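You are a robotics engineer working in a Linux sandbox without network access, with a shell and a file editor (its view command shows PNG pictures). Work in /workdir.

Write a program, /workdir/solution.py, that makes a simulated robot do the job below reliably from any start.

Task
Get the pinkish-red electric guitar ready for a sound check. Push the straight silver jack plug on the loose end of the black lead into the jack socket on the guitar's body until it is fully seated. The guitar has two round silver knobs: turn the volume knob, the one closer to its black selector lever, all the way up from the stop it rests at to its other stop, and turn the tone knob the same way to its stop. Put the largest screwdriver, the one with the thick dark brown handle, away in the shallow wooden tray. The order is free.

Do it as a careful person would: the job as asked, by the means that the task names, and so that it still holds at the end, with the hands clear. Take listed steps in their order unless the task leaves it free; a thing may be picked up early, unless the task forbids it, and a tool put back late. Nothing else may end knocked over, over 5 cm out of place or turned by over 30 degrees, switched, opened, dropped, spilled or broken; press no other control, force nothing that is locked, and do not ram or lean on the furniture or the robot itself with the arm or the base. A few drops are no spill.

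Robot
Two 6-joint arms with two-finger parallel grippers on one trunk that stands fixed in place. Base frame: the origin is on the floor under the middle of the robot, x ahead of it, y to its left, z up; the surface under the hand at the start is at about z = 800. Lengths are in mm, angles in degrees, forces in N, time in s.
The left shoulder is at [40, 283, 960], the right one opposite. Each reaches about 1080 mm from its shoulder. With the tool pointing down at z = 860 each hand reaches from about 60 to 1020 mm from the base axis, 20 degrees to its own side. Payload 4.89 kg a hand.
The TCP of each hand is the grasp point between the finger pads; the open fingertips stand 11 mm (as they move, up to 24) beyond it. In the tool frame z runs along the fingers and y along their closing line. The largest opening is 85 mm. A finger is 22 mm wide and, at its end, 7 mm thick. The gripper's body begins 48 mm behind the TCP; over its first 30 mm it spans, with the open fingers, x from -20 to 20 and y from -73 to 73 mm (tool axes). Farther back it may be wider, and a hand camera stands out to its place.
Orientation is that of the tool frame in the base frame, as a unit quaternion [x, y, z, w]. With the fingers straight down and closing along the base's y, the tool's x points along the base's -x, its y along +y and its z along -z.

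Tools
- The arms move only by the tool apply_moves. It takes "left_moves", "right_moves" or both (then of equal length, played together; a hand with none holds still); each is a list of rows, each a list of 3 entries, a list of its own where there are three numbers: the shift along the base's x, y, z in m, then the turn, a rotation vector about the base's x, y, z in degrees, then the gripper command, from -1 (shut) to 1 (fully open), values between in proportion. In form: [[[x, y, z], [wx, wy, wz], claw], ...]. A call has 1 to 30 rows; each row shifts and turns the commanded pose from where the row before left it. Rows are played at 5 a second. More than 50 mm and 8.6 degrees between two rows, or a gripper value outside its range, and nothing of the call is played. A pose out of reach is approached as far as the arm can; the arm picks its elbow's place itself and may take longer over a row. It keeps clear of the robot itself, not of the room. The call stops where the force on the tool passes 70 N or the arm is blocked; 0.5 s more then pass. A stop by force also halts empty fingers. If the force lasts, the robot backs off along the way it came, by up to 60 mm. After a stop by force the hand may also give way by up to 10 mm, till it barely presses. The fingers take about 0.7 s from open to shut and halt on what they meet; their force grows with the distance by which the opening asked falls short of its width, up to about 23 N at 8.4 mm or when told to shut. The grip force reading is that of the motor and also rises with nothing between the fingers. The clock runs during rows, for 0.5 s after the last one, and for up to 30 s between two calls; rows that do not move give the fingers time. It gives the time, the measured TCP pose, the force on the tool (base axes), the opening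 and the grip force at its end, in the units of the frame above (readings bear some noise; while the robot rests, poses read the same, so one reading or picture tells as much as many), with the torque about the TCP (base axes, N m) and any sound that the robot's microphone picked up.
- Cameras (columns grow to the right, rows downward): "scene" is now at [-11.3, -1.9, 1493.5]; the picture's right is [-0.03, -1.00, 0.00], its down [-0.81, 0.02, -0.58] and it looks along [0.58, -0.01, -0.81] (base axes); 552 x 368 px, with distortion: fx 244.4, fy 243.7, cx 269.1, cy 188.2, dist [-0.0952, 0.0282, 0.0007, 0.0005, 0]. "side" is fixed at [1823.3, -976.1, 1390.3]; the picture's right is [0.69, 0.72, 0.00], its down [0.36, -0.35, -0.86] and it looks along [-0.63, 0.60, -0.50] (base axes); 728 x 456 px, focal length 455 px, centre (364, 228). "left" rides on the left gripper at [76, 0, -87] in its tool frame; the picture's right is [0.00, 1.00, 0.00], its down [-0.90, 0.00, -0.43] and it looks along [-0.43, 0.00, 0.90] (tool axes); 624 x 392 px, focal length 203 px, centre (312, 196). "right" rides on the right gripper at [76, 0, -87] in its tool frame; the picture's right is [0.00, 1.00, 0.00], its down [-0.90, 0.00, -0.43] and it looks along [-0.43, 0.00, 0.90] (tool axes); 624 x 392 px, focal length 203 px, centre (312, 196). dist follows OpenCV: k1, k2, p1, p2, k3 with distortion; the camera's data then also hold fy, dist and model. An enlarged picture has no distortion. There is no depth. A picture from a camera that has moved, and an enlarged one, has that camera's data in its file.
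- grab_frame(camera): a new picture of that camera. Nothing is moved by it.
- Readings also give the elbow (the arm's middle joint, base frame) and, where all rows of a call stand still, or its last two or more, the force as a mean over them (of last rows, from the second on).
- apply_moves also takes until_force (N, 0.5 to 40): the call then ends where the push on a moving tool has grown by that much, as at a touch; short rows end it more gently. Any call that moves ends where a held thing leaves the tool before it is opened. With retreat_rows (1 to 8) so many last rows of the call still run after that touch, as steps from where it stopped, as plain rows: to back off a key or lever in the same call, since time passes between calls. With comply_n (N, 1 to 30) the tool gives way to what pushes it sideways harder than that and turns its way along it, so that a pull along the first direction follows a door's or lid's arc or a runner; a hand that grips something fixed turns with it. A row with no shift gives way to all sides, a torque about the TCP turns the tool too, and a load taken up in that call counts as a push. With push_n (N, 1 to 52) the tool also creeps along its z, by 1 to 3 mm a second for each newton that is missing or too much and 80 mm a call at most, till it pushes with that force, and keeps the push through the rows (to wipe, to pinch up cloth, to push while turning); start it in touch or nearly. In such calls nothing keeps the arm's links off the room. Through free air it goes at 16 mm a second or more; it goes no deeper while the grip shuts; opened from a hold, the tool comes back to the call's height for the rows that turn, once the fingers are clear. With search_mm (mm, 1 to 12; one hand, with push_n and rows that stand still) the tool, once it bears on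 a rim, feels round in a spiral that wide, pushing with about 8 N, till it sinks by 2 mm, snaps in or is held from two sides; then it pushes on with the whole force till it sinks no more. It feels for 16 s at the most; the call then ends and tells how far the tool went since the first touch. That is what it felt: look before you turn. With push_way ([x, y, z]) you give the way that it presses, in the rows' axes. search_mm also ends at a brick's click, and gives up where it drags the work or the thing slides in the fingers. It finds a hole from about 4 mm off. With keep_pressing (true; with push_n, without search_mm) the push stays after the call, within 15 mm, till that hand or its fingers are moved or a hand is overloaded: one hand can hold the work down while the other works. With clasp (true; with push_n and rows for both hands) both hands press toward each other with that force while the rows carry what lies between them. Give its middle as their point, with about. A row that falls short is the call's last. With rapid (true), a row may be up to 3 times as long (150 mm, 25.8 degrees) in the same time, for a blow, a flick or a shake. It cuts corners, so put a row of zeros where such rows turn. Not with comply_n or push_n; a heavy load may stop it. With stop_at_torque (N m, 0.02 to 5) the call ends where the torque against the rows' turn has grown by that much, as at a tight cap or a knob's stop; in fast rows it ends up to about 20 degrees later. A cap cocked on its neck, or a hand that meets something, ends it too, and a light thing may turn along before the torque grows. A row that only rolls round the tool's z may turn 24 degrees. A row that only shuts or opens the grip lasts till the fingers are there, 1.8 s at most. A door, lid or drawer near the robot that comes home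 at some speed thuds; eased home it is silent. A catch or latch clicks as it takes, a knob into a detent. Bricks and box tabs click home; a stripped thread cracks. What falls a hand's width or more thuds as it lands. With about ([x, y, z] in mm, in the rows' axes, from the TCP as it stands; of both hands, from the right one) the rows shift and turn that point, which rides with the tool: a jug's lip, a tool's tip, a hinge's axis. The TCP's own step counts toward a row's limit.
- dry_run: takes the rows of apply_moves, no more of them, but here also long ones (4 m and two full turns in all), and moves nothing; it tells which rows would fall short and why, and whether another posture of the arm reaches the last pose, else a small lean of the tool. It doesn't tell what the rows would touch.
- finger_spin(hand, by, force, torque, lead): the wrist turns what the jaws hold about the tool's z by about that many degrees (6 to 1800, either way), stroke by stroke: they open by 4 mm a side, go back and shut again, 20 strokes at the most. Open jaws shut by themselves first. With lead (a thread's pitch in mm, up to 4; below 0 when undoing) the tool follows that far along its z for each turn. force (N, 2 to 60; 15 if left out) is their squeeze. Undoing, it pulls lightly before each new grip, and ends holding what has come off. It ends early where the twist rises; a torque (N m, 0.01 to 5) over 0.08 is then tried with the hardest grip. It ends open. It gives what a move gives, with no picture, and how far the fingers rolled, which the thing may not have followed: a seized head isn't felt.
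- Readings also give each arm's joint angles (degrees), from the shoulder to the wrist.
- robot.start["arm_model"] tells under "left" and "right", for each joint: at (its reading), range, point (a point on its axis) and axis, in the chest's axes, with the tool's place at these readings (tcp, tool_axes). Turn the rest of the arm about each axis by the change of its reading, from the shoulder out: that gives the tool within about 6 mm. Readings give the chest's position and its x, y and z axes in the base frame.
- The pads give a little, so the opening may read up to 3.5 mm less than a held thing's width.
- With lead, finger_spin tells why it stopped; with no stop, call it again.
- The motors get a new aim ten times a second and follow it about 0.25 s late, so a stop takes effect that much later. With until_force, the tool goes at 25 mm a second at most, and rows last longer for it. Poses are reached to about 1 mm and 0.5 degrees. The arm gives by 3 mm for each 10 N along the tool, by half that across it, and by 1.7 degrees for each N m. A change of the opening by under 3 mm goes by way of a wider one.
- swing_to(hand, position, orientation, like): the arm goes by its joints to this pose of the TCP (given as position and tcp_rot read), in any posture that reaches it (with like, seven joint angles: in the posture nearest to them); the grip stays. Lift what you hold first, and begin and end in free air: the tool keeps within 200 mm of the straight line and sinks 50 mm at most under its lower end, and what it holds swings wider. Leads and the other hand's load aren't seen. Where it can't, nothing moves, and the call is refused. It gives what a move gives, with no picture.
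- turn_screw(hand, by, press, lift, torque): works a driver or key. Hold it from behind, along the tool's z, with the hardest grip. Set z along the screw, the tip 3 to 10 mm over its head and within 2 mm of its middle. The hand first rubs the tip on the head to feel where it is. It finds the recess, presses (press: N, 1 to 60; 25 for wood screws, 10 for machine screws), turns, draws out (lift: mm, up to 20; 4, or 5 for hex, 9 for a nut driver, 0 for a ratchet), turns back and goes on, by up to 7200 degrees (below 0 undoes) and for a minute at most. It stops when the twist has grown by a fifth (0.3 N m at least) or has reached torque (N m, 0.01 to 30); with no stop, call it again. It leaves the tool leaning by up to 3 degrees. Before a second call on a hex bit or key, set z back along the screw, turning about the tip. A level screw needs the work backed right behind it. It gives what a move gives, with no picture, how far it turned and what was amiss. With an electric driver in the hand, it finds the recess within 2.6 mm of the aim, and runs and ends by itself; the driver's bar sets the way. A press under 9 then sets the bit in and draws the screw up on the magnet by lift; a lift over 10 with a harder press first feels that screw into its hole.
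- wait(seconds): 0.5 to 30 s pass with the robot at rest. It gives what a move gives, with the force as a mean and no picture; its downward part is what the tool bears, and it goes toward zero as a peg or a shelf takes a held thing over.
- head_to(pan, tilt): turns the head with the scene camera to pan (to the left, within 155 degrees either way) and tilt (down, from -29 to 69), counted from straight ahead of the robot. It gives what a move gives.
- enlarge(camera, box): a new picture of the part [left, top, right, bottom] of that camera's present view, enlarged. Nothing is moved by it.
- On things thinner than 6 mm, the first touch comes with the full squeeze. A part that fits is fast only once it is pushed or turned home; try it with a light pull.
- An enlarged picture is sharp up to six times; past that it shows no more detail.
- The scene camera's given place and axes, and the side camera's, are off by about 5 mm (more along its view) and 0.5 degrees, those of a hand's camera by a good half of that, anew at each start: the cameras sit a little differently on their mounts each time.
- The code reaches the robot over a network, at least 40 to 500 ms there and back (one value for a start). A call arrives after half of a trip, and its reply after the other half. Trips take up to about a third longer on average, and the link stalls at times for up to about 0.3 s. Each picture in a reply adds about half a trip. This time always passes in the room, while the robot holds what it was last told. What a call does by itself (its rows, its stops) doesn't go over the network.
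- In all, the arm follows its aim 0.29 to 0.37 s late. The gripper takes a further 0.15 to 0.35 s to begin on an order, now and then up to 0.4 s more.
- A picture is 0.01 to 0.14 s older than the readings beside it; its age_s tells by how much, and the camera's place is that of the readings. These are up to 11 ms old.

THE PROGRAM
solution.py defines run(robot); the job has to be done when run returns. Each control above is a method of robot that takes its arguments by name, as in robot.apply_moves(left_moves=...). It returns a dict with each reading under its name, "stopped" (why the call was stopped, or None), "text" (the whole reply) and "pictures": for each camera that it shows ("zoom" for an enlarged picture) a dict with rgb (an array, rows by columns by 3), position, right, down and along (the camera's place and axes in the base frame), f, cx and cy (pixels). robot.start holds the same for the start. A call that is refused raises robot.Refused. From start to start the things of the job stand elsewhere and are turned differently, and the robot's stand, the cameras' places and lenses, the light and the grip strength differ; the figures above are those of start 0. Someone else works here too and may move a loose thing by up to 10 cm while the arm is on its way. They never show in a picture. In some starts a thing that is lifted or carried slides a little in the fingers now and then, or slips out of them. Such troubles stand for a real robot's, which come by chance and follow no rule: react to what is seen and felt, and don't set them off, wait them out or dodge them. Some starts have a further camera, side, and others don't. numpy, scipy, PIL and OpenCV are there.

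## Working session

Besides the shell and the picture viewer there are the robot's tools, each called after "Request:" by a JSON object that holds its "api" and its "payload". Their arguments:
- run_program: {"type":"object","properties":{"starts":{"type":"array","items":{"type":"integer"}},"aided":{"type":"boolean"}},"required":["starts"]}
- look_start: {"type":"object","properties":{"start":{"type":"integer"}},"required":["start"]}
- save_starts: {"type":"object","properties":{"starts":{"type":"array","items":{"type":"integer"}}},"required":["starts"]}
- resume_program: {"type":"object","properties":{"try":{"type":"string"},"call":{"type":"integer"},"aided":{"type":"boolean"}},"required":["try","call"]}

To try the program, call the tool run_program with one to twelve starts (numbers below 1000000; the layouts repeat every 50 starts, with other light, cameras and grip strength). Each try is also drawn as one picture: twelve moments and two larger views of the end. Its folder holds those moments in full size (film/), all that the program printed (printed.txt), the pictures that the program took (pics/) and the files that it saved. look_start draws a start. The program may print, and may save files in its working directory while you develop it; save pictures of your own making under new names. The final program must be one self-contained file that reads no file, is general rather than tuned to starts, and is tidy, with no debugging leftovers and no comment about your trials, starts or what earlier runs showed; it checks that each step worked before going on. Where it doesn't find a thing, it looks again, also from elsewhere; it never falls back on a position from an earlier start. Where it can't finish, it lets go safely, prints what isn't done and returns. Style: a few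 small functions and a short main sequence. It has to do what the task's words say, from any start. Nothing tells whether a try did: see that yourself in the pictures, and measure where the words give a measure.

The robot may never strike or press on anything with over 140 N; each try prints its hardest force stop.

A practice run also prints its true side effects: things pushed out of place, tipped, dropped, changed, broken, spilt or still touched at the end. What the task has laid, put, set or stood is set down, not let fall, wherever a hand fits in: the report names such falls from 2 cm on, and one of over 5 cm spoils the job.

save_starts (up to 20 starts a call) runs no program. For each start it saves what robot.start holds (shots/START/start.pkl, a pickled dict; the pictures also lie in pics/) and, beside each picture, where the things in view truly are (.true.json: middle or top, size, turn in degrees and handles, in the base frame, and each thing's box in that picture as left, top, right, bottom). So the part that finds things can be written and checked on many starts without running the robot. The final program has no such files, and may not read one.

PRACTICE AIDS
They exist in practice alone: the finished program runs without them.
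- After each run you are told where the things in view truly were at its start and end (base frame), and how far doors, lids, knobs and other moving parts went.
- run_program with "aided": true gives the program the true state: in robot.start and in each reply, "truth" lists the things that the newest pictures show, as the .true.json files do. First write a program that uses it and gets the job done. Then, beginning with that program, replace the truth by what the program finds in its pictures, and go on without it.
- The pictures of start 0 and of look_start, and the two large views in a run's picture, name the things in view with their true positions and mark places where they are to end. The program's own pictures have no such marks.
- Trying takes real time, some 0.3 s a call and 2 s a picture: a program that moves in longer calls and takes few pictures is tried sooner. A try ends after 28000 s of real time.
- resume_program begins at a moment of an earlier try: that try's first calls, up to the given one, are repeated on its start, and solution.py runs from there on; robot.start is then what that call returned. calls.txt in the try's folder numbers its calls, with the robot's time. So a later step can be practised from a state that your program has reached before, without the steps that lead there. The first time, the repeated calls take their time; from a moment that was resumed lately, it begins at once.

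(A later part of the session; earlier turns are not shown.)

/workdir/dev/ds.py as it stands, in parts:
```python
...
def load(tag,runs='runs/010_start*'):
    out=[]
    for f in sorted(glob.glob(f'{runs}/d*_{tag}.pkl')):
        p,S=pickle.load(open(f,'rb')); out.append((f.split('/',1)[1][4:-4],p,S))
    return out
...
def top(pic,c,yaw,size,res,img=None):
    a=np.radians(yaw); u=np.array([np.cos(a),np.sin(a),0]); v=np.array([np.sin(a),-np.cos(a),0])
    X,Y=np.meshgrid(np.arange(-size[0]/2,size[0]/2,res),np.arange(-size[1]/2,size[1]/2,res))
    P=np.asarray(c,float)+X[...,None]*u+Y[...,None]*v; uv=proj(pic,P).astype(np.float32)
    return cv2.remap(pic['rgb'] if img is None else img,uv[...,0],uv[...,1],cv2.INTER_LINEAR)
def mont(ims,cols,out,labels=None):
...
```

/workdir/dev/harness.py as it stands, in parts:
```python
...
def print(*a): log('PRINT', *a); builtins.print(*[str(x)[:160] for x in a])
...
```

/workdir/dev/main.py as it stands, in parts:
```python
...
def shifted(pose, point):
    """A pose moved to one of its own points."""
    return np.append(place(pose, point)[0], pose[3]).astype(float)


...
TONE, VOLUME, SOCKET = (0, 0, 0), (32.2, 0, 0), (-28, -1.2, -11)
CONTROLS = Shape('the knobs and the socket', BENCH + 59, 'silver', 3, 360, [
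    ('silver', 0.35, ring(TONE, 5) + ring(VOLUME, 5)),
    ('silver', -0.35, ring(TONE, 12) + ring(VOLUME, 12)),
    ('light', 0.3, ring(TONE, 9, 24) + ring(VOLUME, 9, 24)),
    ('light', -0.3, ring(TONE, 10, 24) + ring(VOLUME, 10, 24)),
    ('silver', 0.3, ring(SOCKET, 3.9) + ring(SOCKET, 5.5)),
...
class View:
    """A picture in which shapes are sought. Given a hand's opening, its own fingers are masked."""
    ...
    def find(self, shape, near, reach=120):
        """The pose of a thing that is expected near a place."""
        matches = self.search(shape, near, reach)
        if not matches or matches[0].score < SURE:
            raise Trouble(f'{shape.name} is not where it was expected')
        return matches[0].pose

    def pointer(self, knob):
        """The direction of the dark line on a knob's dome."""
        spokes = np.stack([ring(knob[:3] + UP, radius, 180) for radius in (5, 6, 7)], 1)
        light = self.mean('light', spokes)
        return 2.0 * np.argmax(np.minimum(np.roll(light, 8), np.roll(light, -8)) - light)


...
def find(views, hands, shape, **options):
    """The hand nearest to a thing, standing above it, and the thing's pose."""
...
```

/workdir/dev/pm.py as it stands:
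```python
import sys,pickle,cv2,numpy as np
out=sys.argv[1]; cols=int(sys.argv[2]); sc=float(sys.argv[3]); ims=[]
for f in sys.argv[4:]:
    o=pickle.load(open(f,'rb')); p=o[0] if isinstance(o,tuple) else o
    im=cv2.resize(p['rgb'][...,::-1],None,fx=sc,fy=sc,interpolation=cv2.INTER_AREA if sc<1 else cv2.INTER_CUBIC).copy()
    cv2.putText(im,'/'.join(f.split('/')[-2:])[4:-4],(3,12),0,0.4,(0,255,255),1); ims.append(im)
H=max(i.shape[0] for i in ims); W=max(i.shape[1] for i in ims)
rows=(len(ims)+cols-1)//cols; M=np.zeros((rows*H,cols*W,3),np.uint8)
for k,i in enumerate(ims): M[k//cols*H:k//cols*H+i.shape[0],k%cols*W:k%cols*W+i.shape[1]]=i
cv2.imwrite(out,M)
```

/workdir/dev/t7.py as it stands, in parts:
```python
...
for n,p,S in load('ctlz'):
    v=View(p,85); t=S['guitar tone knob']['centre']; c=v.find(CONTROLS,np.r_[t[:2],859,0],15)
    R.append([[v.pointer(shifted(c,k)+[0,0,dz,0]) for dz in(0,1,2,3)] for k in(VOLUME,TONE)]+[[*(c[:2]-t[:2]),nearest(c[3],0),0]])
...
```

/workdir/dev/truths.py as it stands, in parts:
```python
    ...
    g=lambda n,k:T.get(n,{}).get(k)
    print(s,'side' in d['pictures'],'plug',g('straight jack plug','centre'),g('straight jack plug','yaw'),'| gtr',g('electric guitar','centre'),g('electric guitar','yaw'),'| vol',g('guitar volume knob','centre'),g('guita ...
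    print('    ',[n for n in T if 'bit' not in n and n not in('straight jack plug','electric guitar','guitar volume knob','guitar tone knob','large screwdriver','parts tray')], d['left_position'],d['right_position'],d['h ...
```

```bash
cd /workdir; cat runs/013_start3/log.txt | grep -v search | tail -32 | cut -c1-200; ls runs/013_start3 runs/013_start3/film; python3 dev/pm.py dev/m.png 2 1 runs/011_start3/d173_home_in.pkl runs/011_start3/d177_still_there.pkl runs/011_start3/d165_controls_view.pkl runs/011_start3/d160_home_in.pkl
```

```text
118 r move<regrip t549 [676.5,29.4,1012.5] F[-0.6,0.5,0.2] Mz0.01 w12.9/29.8  plug:[694,30,996]/-82/6 sd:[456,374,821]/-2/13 tray:[455,378,820]/88/0 v300 t300
119 r move<regrip t552 [621.4,-299.4,1015.8] F[-0.4,0.4,-0.7] Mz-0.05 w12.9/30.2  plug:[622,-300,991]/-85/50 sd:[456,374,821]/-2/13 tray:[455,378,820]/88/0 v300 t300
120 r move<regrip t555 [621.1,-300.3,884.9] F[0.1,0.5,0.4] Mz-0.03 w12.9/29.8  plug:[604,-300,867]/-91/96 sd:[456,374,821]/-2/13 v300 t300
121 r lower<regrip t559 [622.2,-300.3,826.5] F[0.6,0.4,0.1] Mz-0.01 w12.9/30.2  plug:[606,-300,808]/-91/91 sd:[456,374,821]/-2/13 v300 t300 stopped in row 17 (right hand): the force on the tool change
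122 r grip<regrip t560 [622.4,-300.4,826.3] F[0.4,-0.5,0.9] Mz0.01 w34.3/0.1  plug:[595,-288,806]/-107/90 sd:[456,374,821]/-2/13 v300 t300
123 r move<rise t561 [621.9,-301.4,879.2] F[0.2,-0.1,-0.3] Mz0.0 w34.3/0.0 
125 r move<pick_plug t563 [611.2,-291.9,885.0] F[0.3,-0.1,0.0] Mz0.02 w34.3/0.0  plug:[595,-288,806]/-107/90 sd:[456,374,821]/-2/13 tray:[455,378,820]/88/0 v300 t300
126 r move<pick_plug t564 [610.1,-291.5,848.0] F[0.2,-0.5,0.5] Mz0.01 w34.3/0.1 
127 r move<pick_plug t565 [610.7,-293.6,846.2] F[-0.1,0.6,0.6] Mz-0.05 w34.3/0.1 
128 r move<pick_plug t566 [610.1,-292.7,847.6] F[0.1,0.5,-0.3] Mz0.02 w34.3/0.1 
130 r lower<pick_plug t568 [610.7,-292.5,824.0] F[-0.8,-0.4,1.2] Mz0.0 w34.3/0.2  stopped in row 8 (right hand): the force on the tool changed by as much as was asked; the 
131 r move<pick_plug t569 [610.7,-292.6,825.2] F[0.8,0.6,0.9] Mz-0.02 w34.3/0.1 
132 r grip<pick_plug t570 [610.7,-292.7,825.1] F[-0.8,0.5,0.5] Mz0.05 w12.8/29.7  plug:[595,-288,807]/-108/90 sd:[456,374,821]/-2/13 tray:[455,378,820]/88/0 v300 t300
133 r move<pick_plug t572 [610.9,-293.9,885.0] F[0.2,0.5,-0.3] Mz-0.02 w1.7/1.7  plug:[577,-287,807]/-103/90 sd:[456,374,821]/-2/13 tray:[455,378,820]/88/0 v300 t300
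134 r move<pick_plug t573 [609.1,-293.3,896.3] F[-1.4,0.7,1.7] Mz0.02 w0.0/24.0  stopped in row 3 (right hand): the held thing left the tool; the commanded pose is now the
Traceback (most recent call last):
  File "solution.py", line 662, in run
    try: _run(Spy(robot))
         ~~~~^^^^^^^^^^^^
  File "solution.py", line 615, in run
    builtins.print(s, regrip())
                      ~~~~~~^^
  File "solution.py", line 605, in regrip
    pick_plug(hand, p); hand.move(above + 100 * UP, 0, -PITCH, step=25)
    ~~~~~~~~~^^^^^^^^^
  File "solution.py", line 543, in pick_plug
    hand.move(position, yaw, pitch, step=18)
    ~~~~~~~~~^^^^^^^^^^^^^^^^^^^^^^^^^^^^^^^
  File "solution.py", line 268, in move
    raise Trouble(self.reply['stopped'])
<run_path>.Trouble: stopped in row 3 (right hand): the held thing left the tool; the commanded pose is now the measured one

runs/013_start3:
calls.txt
d011_regrip.pkl
d015_still_there.pkl
d034_regrip.pkl
d038_still_there.pkl
d056_regrip.pkl
d060_still_there.pkl
d079_regrip.pkl
d084_still_there.pkl
d102_regrip.pkl
d106_still_there.pkl
d124_regrip.pkl
d129_still_there.pkl
film
film.png
log.txt
pics
printed.txt
solution.py

runs/013_start3/film:
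00_347s.png
01_366s.png
02_385s.png
03_406s.png
04_428s.png
05_452s.png
06_452s.png
07_477s.png
08_503s.png
09_530s.png
10_559s.png
11_573s.png
```

View /workdir/dev/m.png

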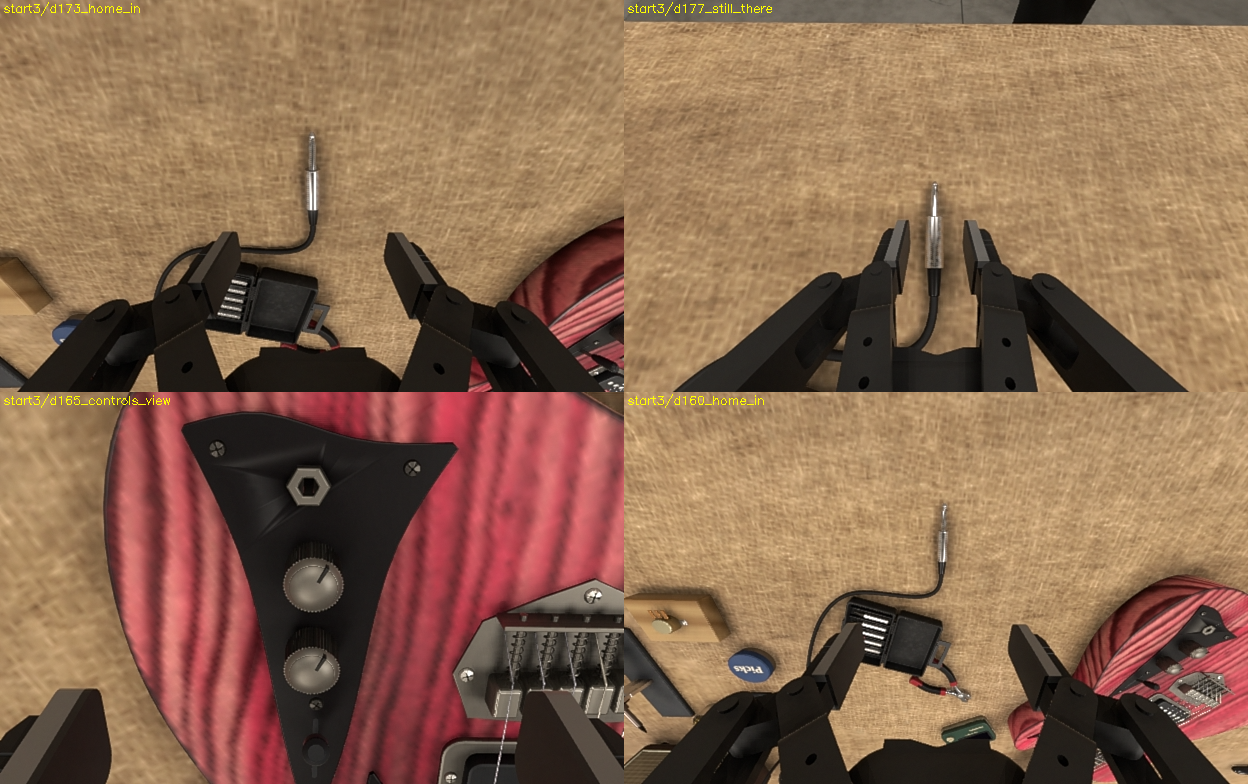

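```bash
cd /workdir; cat dev/slides.py; python3 dev/slides.py 2>&1 | cut -c1-200 | head -60; ls runs/010_start10 | head -50
```

```text
import re,sys,glob,numpy as np
from scipy.spatial.transform import Rotation as Rot
att=lambda y,p: Rot.from_euler('z',y,degrees=True)*Rot.from_quat([0,1,0,0])*Rot.from_euler('y',p,degrees=True)
for f in sorted(glob.glob('0[01][09]_start*/log.txt')):
    prev=None; pos={}
    for l in open(f):
        m=re.match(r'([lr]) (\w+) +t ([\d.]+) (\[.*?\]) (\[.*?\]) Fz \S+ w (\S+)',l)
        if not m: continue
        p=np.array(eval(m[4])); y,t=eval(m[5]); w=float(m[6])
        for n in('plug','sd','tray'):
            k=re.search(n+r':(\[.*?\])/(\S+?)/(\d+)',l)
            if not k: continue
            c=np.array(eval(k[1])); rel=att(y,t).inv().apply(c-p)
            held=(n=='sd' and 31<w<33.8 and np.linalg.norm(rel)<90) or (n=='plug' and 12<w<13.5)
            if held:
                if prev is not None and prev[0]==n and np.linalg.norm(rel-prev[1])>2.2 and c[2]>880: print(f[:12],n,'t',m[3],'slide',(rel-prev[1]).round(1),k[2],k[3])
                prev=(n,rel)
            elif prev and prev[0]==n and m[1]=='r': prev=None
            if n=='tray' and n in pos and np.linalg.norm(c-pos[n])>4: print(f[:12],n,'moved',m[3],c-pos[n])
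            pos[n]=c
calls.txt
d01_tile.pkl
d02_tile.pkl
d03_tile.pkl
d04_sd.pkl
d05_sdlow.pkl
d06_held.pkl
d07_laid.pkl
d08_sd.pkl
d09_sdlow.pkl
d10_held.pkl
d11_laid.pkl
d12_ctl.pkl
d13_ctlz.pkl
d14_ctl.pkl
d15_ctlz.pkl
d16_plug.pkl
d17_plug80.pkl
d18_plug20.pkl
d19_grip.pkl
d20_over.pkl
d21_leftview.pkl
film
film.png
log.txt
pics
printed.txt
solution.py
```

```bash
cd /workdir/runs; python3 ../dev/slides.py 2>&1 | cut -c1-200 | head -40; cd ..; python3 dev/pm.py dev/m.png 3 0.7 runs/010_start1[0-2]/d20_over.pkl runs/010_start1[0-2]/d21_leftview.pkl; grep -n "over\|leftview" runs/010_start10/solution.py
```

```text
009_start4/l sd t 23.1 slide [-1.   0.8 -4.4] 60 13
010_start18/ sd t 22.3 slide [-1.8  0.4  1.7] 49 12
010_start9/l plug t 148.5 slide [ 0.5  0.5 -3.5] -76 27
137:        b.tile(h,[232,150,392,290],'over')
138:        b.go('left',[S[0],S[1]+170,980],-90,-30,claw=1); pic=b.look('left'); u,v=proj(pic,S+[0,0,45]); b.tile('left',[u-70,v-50,u+70,v+50],'leftview')
```

View /workdir/dev/m.png

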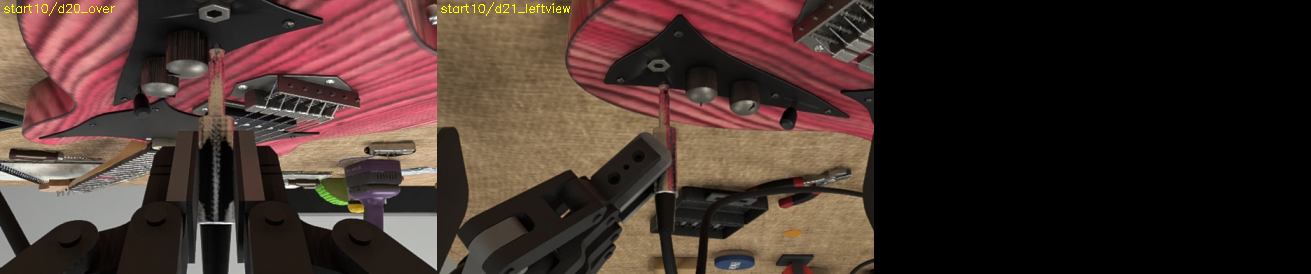

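```bash
cd /workdir/runs; tail -32 010_start9/log.txt | cut -c1-260; grep -h "first touch" 0[01]*/log.txt | sed 's/.*first touch//' | cut -c1-200
```

```text
r go  t 107.0 [654.3, -300.7, 897.7] [0.0, -0.0] Fz 0.0 w 33.8 0.1 | plug:[602, -300, 806]/-90/90 sd:[577, 415, 821]/-2/13 tray:[577, 416, 820]/-93/0 gtr:[1116, -98, 829]/-30/0 []
r go  t 109.0 [614.9, -299.3, 906.1] [0.0, 45.0] Fz 0.6 w 33.8 0.1 | plug:[602, -300, 806]/-90/90 sd:[577, 415, 821]/-2/13 tray:[577, 416, 820]/-93/0 gtr:[1116, -98, 829]/-30/0 []
r go  t 110.3 [618.9, -298.7, 842.9] [-0.0, 46.0] Fz -0.3 w 33.8 0.0 | plug:[602, -300, 806]/-90/90 sd:[577, 415, 821]/-2/13 tray:[577, 416, 820]/-93/0 gtr:[1116, -98, 829]/-30/0 []
r go  t 111.4 [619.9, -299.8, 844.1] [-0.0, 45.0] Fz 0.2 w 33.8 0.1 | plug:[602, -300, 806]/-90/90 sd:[577, 415, 821]/-2/13 tray:[577, 416, 820]/-93/0 gtr:[1116, -98, 829]/-30/0 []
r go  t 113.5 [618.2, -299.9, 824.2] [0.0, 45.0] Fz 1.2 w 34.4 0.6 | plug:[602, -300, 806]/-90/90 sd:[577, 415, 821]/-2/13 tray:[577, 416, 820]/-93/0 gtr:[1116, -98, 829]/-30/0 ['stopped in row 7 (right hand): the force on the tool changed by as much as was as
r go  t 114.4 [619.3, -299.8, 825.4] [0.0, 45.0] Fz -0.7 w 34.2 0.0 | plug:[602, -300, 806]/-90/90 sd:[577, 415, 821]/-2/13 tray:[577, 416, 820]/-93/0 gtr:[1116, -98, 829]/-30/0 []
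r gri t 116.0 [619.3, -299.9, 825.3] [0.0, 45.0] Fz -0.6 w 12.7 44.2 | plug:[602, -300, 807]/-90/90 sd:[577, 415, 821]/-2/13 tray:[577, 416, 820]/-93/0 gtr:[1116, -98, 829]/-30/0 []
r go  t 117.6 [619.7, -301.1, 886.6] [0.0, 45.0] Fz -0.4 w 12.7 44.1 | plug:[602, -301, 868]/-90/90 sd:[577, 415, 821]/-2/13 tray:[577, 416, 820]/-93/0 gtr:[1116, -98, 829]/-30/0 []
r go  t 120.1 [619.6, -298.8, 1021.9] [0.0, -0.0] Fz -0.5 w 12.7 43.7 | plug:[620, -299, 997]/-87/46 sd:[577, 415, 821]/-2/13 tray:[577, 416, 820]/-93/0 gtr:[1116, -98, 829]/-30/0 []
r go  t 124.2 [678.3, 28.6, 1018.0] [-1.0, -45.0] Fz -0.5 w 12.7 43.5 | plug:[696, 29, 1001]/-81/5 sd:[577, 415, 821]/-2/13 tray:[577, 416, 820]/-93/0 gtr:[1116, -98, 829]/-30/0 []
r go  t 126.2 [675.8, 28.0, 916.4] [0.0, -45.0] Fz -0.3 w 12.7 43.5 | plug:[693, 28, 899]/-80/5 sd:[577, 415, 821]/-2/13 tray:[577, 416, 820]/-93/0 gtr:[1116, -98, 829]/-30/0 []
l go  t 129.6 [696.4, 199.4, 978.6] [-90.0, -30.0] Fz 0.1 w 85.1 0.1 | plug:[694, 28, 899]/-80/5 sd:[577, 415, 821]/-2/13 tray:[577, 416, 820]/-93/0 gtr:[1116, -98, 829]/-30/0 []
r go  t 130.8 [676.9, 31.3, 910.7] [0.0, -45.0] Fz 0.0 w 12.7 43.2 | plug:[695, 31, 893]/-80/5 sd:[577, 415, 821]/-2/13 tray:[577, 416, 820]/-93/0 gtr:[1116, -98, 829]/-30/0 []
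r src t 148.5 [678.7, 36.8, 897.6] [0.0, -45.0] Fz 5.8 w 12.4 43.6 | plug:[694, 37, 882]/-76/27 sd:[577, 415, 821]/-2/13 tray:[577, 416, 820]/-93/0 gtr:[1116, -98, 829]/-30/0 ['the right tool went since the first touch: [1.9, 5.3, -5.2]']
clock: 148.5
left_position: [696.3, 199.4, 978.7]
left_tcp_rot: [0.682, 0.684, -0.183, 0.184]
left_contact_force: [-0.6, -0.1, 0.6]
left_mean force: [0.03, 0.05, -0.01]
left_torque: [-0.03, -0.04, 0.01]
left_gripper_width: 85.1
left_finger_force: 0.1
left_joint angles: [-3.1, 23.7, 0.0, 90.2, 112.2, 60.0, -93.4]
left_elbow: [231.9, 422.1, 1347.6]
right_position: [678.7, 36.8, 897.6]
right_tcp_rot:
r gri t 150.2 [678.9, 36.8, 897.7] [0.0, -45.0] Fz -0.2 w 21.3 0.1 | plug:[716, 75, 849]/-124/90 sd:[577, 415, 821]/-2/13 tray:[577, 416, 820]/-93/0 gtr:[1116, -98, 829]/-30/0 []
r go  t 151.7 [684.6, 29.4, 920.7] [-0.0, -45.0] Fz -0.2 w 21.3 0.0 | plug:[716, 75, 849]/-124/90 sd:[577, 415, 821]/-2/13 tray:[577, 416, 820]/-93/0 gtr:[1116, -98, 829]/-30/0 []
r gri t 153.2 [684.6, 29.3, 920.8] [-0.0, -45.0] Fz 0.1 w 0.1 32.3 | plug:[716, 75, 849]/-124/90 sd:[577, 415, 821]/-2/13 tray:[577, 416, 820]/-93/0 gtr:[1116, -98, 829]/-30/0 []
r go  t 156.3 [686.1, 29.7, 885.5] [0.0, -45.0] Fz 0.9 w 0.1 31.7 | plug:[716, 75, 849]/-124/90 sd:[577, 415, 821]/-2/13 tray:[577, 416, 820]/-93/0 gtr:[1116, -98, 829]/-30/0 []
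r gri t 157.7 [686.1, 29.7, 885.5] [0.0, -45.0] Fz 0.0 w 25.8 0.1 | plug:[716, 75, 849]/-124/90 sd:[577, 415, 821]/-2/13 tray:[577, 416, 820]/-93/0 gtr:[1116, -98, 829]/-30/0 []
r go  t 158.8 [645.6, 30.3, 927.8] [0.0, -45.0] Fz -0.4 w 25.8 0.0 | plug:[716, 75, 849]/-124/90 sd:[577, 415, 821]/-2/13 tray:[577, 416, 820]/-93/0 gtr:[1116, -98, 829]/-30/0 []
: [-0.1, 0.4, -6.8]', 'stopped in row 5 (right hand): it sank and bears again, or is held from two sides; the commanded pose is now t']
: [1.4, 0.6, -7.1]']
: [-0.3, 0.2, -6.1]', 'stopped in row 5 (right hand): it sank and bears again, or is held from two sides; the commanded pose is now t']
: [-0.3, 0.3, -7.1]', 'stopped in row 5 (right hand): it sank and bears again, or is held from two sides; the commanded pose is now t']
: [-0.1, 0.2, -7.4]', 'stopped in row 5 (right hand): it sank and bears again, or is held from two sides; the commanded pose is now t']
: [-0.7, 0.2, -7.0]', 'stopped in row 5 (right hand): it sank and bears again, or is held from two sides; the commanded pose is now t']
: [-0.7, 0.1, -7.0]', 'stopped in row 5 (right hand): it sank and bears again, or is held from two sides; the commanded pose is now t']
: [0.8, -0.5, -6.6]', 'stopped in row 5 (right hand): it sank and bears again, or is held from two sides; the commanded pose is now t']
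: [-1.1, 0.3, -7.4]', 'stopped in row 5 (right hand): it sank and bears again, or is held from two sides; the commanded pose is now t']
: [-0.2, 0.3, -7.1]', 'stopped in row 5 (right hand): it sank and bears again, or is held from two sides; the commanded pose is now t']
: [2.4, -1.9, -18.2]', 'stopped in row 5 (right hand): it sank and bears again, or is held from two sides; the commanded pose is now t']
: [-0.6, 0.4, -7.5]', 'stopped in row 5 (right hand): it sank and bears again, or is held from two sides; the commanded pose is now t']
: [-1.0, 0.1, -8.0]', 'stopped in row 5 (right hand): it sank and bears again, or is held from two sides; the commanded pose is now t']
: [-0.4, -0.1, -6.8]', 'stopped in row 5 (right hand): it sank and bears again, or is held from two sides; the commanded pose is now t']
: [-1.4, -0.8, -17.6]', 'stopped in row 5 (right hand): it sank and bears again, or is held from two sides; the commanded pose is now t']
: [-0.1, 0.1, -7.2]', 'stopped in row 5 (right hand): it sank and bears again, or is held from two sides; the commanded pose is now t']
: [2.7, -0.7, -17.3]', 'stopped in row 5 (right hand): it sank and bears again, or is held from two sides; the commanded pose is now t']
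: [-0.5, -0.3, -7.4]', 'stopped in row 5 (right hand): it sank and bears again, or is held from two sides; the commanded pose is now t']
: [1.9, 5.3, -5.2]']
: [0.3, 0.1, -7.2] stopped in row 5 (right hand): it sank and bears again, or is held from two sides; the com
```

```bash
cd /workdir; cat dev/ds.py; cat > dev/t8.py <<'E'
import sys; sys.path.insert(0,'dev')
from ds import load
from main import *
for n,p,S in load('ctlz'):
    v=View(p,85); t=S['guitar tone knob']['centre']; c=v.find(CONTROLS,np.r_[t[:2],859,0],15)
    print(n,[v.pointer(shifted(c,k)+[0,0,1.7,0]) for k in(VOLUME,TONE)],S['guitar volume knob']['now'],S['guitar tone knob']['now'])
E
python3 dev/t8.py
```

```text
import glob,pickle,numpy as np,cv2
def load(tag,runs='runs/010_start*'):
    out=[]
    for f in sorted(glob.glob(f'{runs}/d*_{tag}.pkl')):
        p,S=pickle.load(open(f,'rb')); out.append((f.split('/',1)[1][4:-4],p,S))
    return out
def proj(pic,P):
    d=np.asarray(P,float)-pic['position']; z=d@pic['along']
    return np.stack([pic['cx']+pic['f']*(d@pic['right'])/z, pic['cy']+pic['f']*(d@pic['down'])/z],-1)
def top(pic,c,yaw,size,res,img=None):
    a=np.radians(yaw); u=np.array([np.cos(a),np.sin(a),0]); v=np.array([np.sin(a),-np.cos(a),0])
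    X,Y=np.meshgrid(np.arange(-size[0]/2,size[0]/2,res),np.arange(-size[1]/2,size[1]/2,res))
    P=np.asarray(c,float)+X[...,None]*u+Y[...,None]*v; uv=proj(pic,P).astype(np.float32)
    return cv2.remap(pic['rgb'] if img is None else img,uv[...,0],uv[...,1],cv2.INTER_LINEAR)
def mont(ims,cols,out,labels=None):
    H=max(i.shape[0] for i in ims); W=max(i.shape[1] for i in ims); rows=(len(ims)+cols-1)//cols; M=np.zeros((rows*H,cols*W,3),np.uint8)
    for k,i in enumerate(ims):
        if i.ndim==2: i=np.repeat(i[...,None],3,2)
        if i.dtype!=np.uint8: i=np.clip(i*255,0,255).astype(np.uint8)
        i=i.copy()
        if labels: cv2.putText(i,labels[k],(2,10),0,0.35,(255,255,0),1)
        M[k//cols*H:k//cols*H+i.shape[0],k%cols*W:k%cols*W+i.shape[1]]=i
    cv2.imwrite(out,M[...,::-1])
start10/d13_ctlz [np.float64(76.0), np.float64(272.0)] 0.0 150.0
start10/d15_ctlz [np.float64(70.0), np.float64(270.0)] 0.0 150.0
start11/d09_ctlz [np.float64(66.0), np.float64(270.0)] 0.0 150.0
start11/d11_ctlz [np.float64(60.0), np.float64(272.0)] 0.0 150.0
start12/d09_ctlz [np.float64(72.0), np.float64(272.0)] 0.0 150.0
start12/d11_ctlz [np.float64(62.0), np.float64(272.0)] 0.0 150.0
start13/d13_ctlz [np.float64(68.0), np.float64(272.0)] 0.0 150.0
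start13/d15_ctlz [np.float64(62.0), np.float64(270.0)] 0.0 150.0
start14/d13_ctlz [np.float64(64.0), np.float64(272.0)] 0.0 150.0
start14/d15_ctlz [np.float64(62.0), np.float64(270.0)] 0.0 150.0
start15/d13_ctlz [np.float64(52.0), np.float64(272.0)] 0.0 150.0
start15/d15_ctlz [np.float64(44.0), np.float64(272.0)] 0.0 150.0
start16/d09_ctlz [np.float64(48.0), np.float64(272.0)] 0.0 150.0
start16/d11_ctlz [np.float64(36.0), np.float64(272.0)] 0.0 150.0
start17/d09_ctlz [np.float64(64.0), np.float64(270.0)] 0.0 150.0
start17/d11_ctlz [np.float64(56.0), np.float64(272.0)] 0.0 150.0
start18/d09_ctlz [np.float64(50.0), np.float64(272.0)] 0.0 150.0
start18/d11_ctlz [np.float64(42.0), np.float64(272.0)] 0.0 150.0
start19/d13_ctlz [np.float64(56.0), np.float64(270.0)] 0.0 150.0
start19/d15_ctlz [np.float64(46.0), np.float64(274.0)] 0.0 150.0
start3/d13_ctlz [np.float64(58.0), np.float64(270.0)] 0.0 150.0
start3/d15_ctlz [np.float64(50.0), np.float64(272.0)] 0.0 150.0
start9/d19_ctlz [np.float64(80.0), np.float64(274.0)] 0.0 150.0
start9/d21_ctlz [np.float64(74.0), np.float64(270.0)] 0.0 150.0
```

```bash
cd /workdir; cat > dev/t8.py <<'E'
import sys; sys.path.insert(0,'dev')
from ds import *
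from main import *
ims=[];L=[]
for n,p,S in load('ctlz'):
    if n.split('/')[0] not in ('start10','start16','start9','start3'): continue
    v=View(p,85); t=S['guitar tone knob']['centre']; c=v.find(CONTROLS,np.r_[t[:2],859,0],15)
    m=shifted(c,(16,0,2.7)); im=top(p,m[:3],0,(60,50),0.2).copy()
    for k in (VOLUME,TONE):
        q=(shifted(c,k)-m)[:2]; u=(int(150+q[0]*5),int(125-q[1]*5)); cv2.circle(im,u,2,(255,0,0),-1); cv2.circle(im,u,47,(255,0,0),1)
    ims.append(im); L.append(n+str([int(v.pointer(shifted(c,k)+[0,0,1.7,0])) for k in(VOLUME,TONE)]))
    print(n,S['guitar volume knob'])
mont(ims,4,'dev/m.png',L)
E
python3 dev/t8.py | cut -c1-330 | head -3
```

```text
start10/d13_ctlz {'name': 'guitar volume knob', 'centre': [798.0, -99.0, 853.0], 'handles': [[798.0, -99.0, 855.0]], 'moves': 'turns', 'axis': [0.0, 0.0, -1.0], 'pivot': [798.0, -99.0, 845.0], 'now': 0.0, 'shut_open': [0.0, 300.0]}
start10/d15_ctlz {'name': 'guitar volume knob', 'centre': [798.0, -99.0, 853.0], 'handles': [[798.0, -99.0, 855.0]], 'moves': 'turns', 'axis': [0.0, 0.0, -1.0], 'pivot': [798.0, -99.0, 845.0], 'now': 0.0, 'shut_open': [0.0, 300.0]}
start16/d09_ctlz {'name': 'guitar volume knob', 'centre': [698.0, -49.0, 853.0], 'handles': [[698.0, -49.0, 855.0]], 'moves': 'turns', 'axis': [0.0, 0.0, -1.0], 'pivot': [698.0, -49.0, 845.0], 'now': 0.0, 'shut_open': [0.0, 300.0]}
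```

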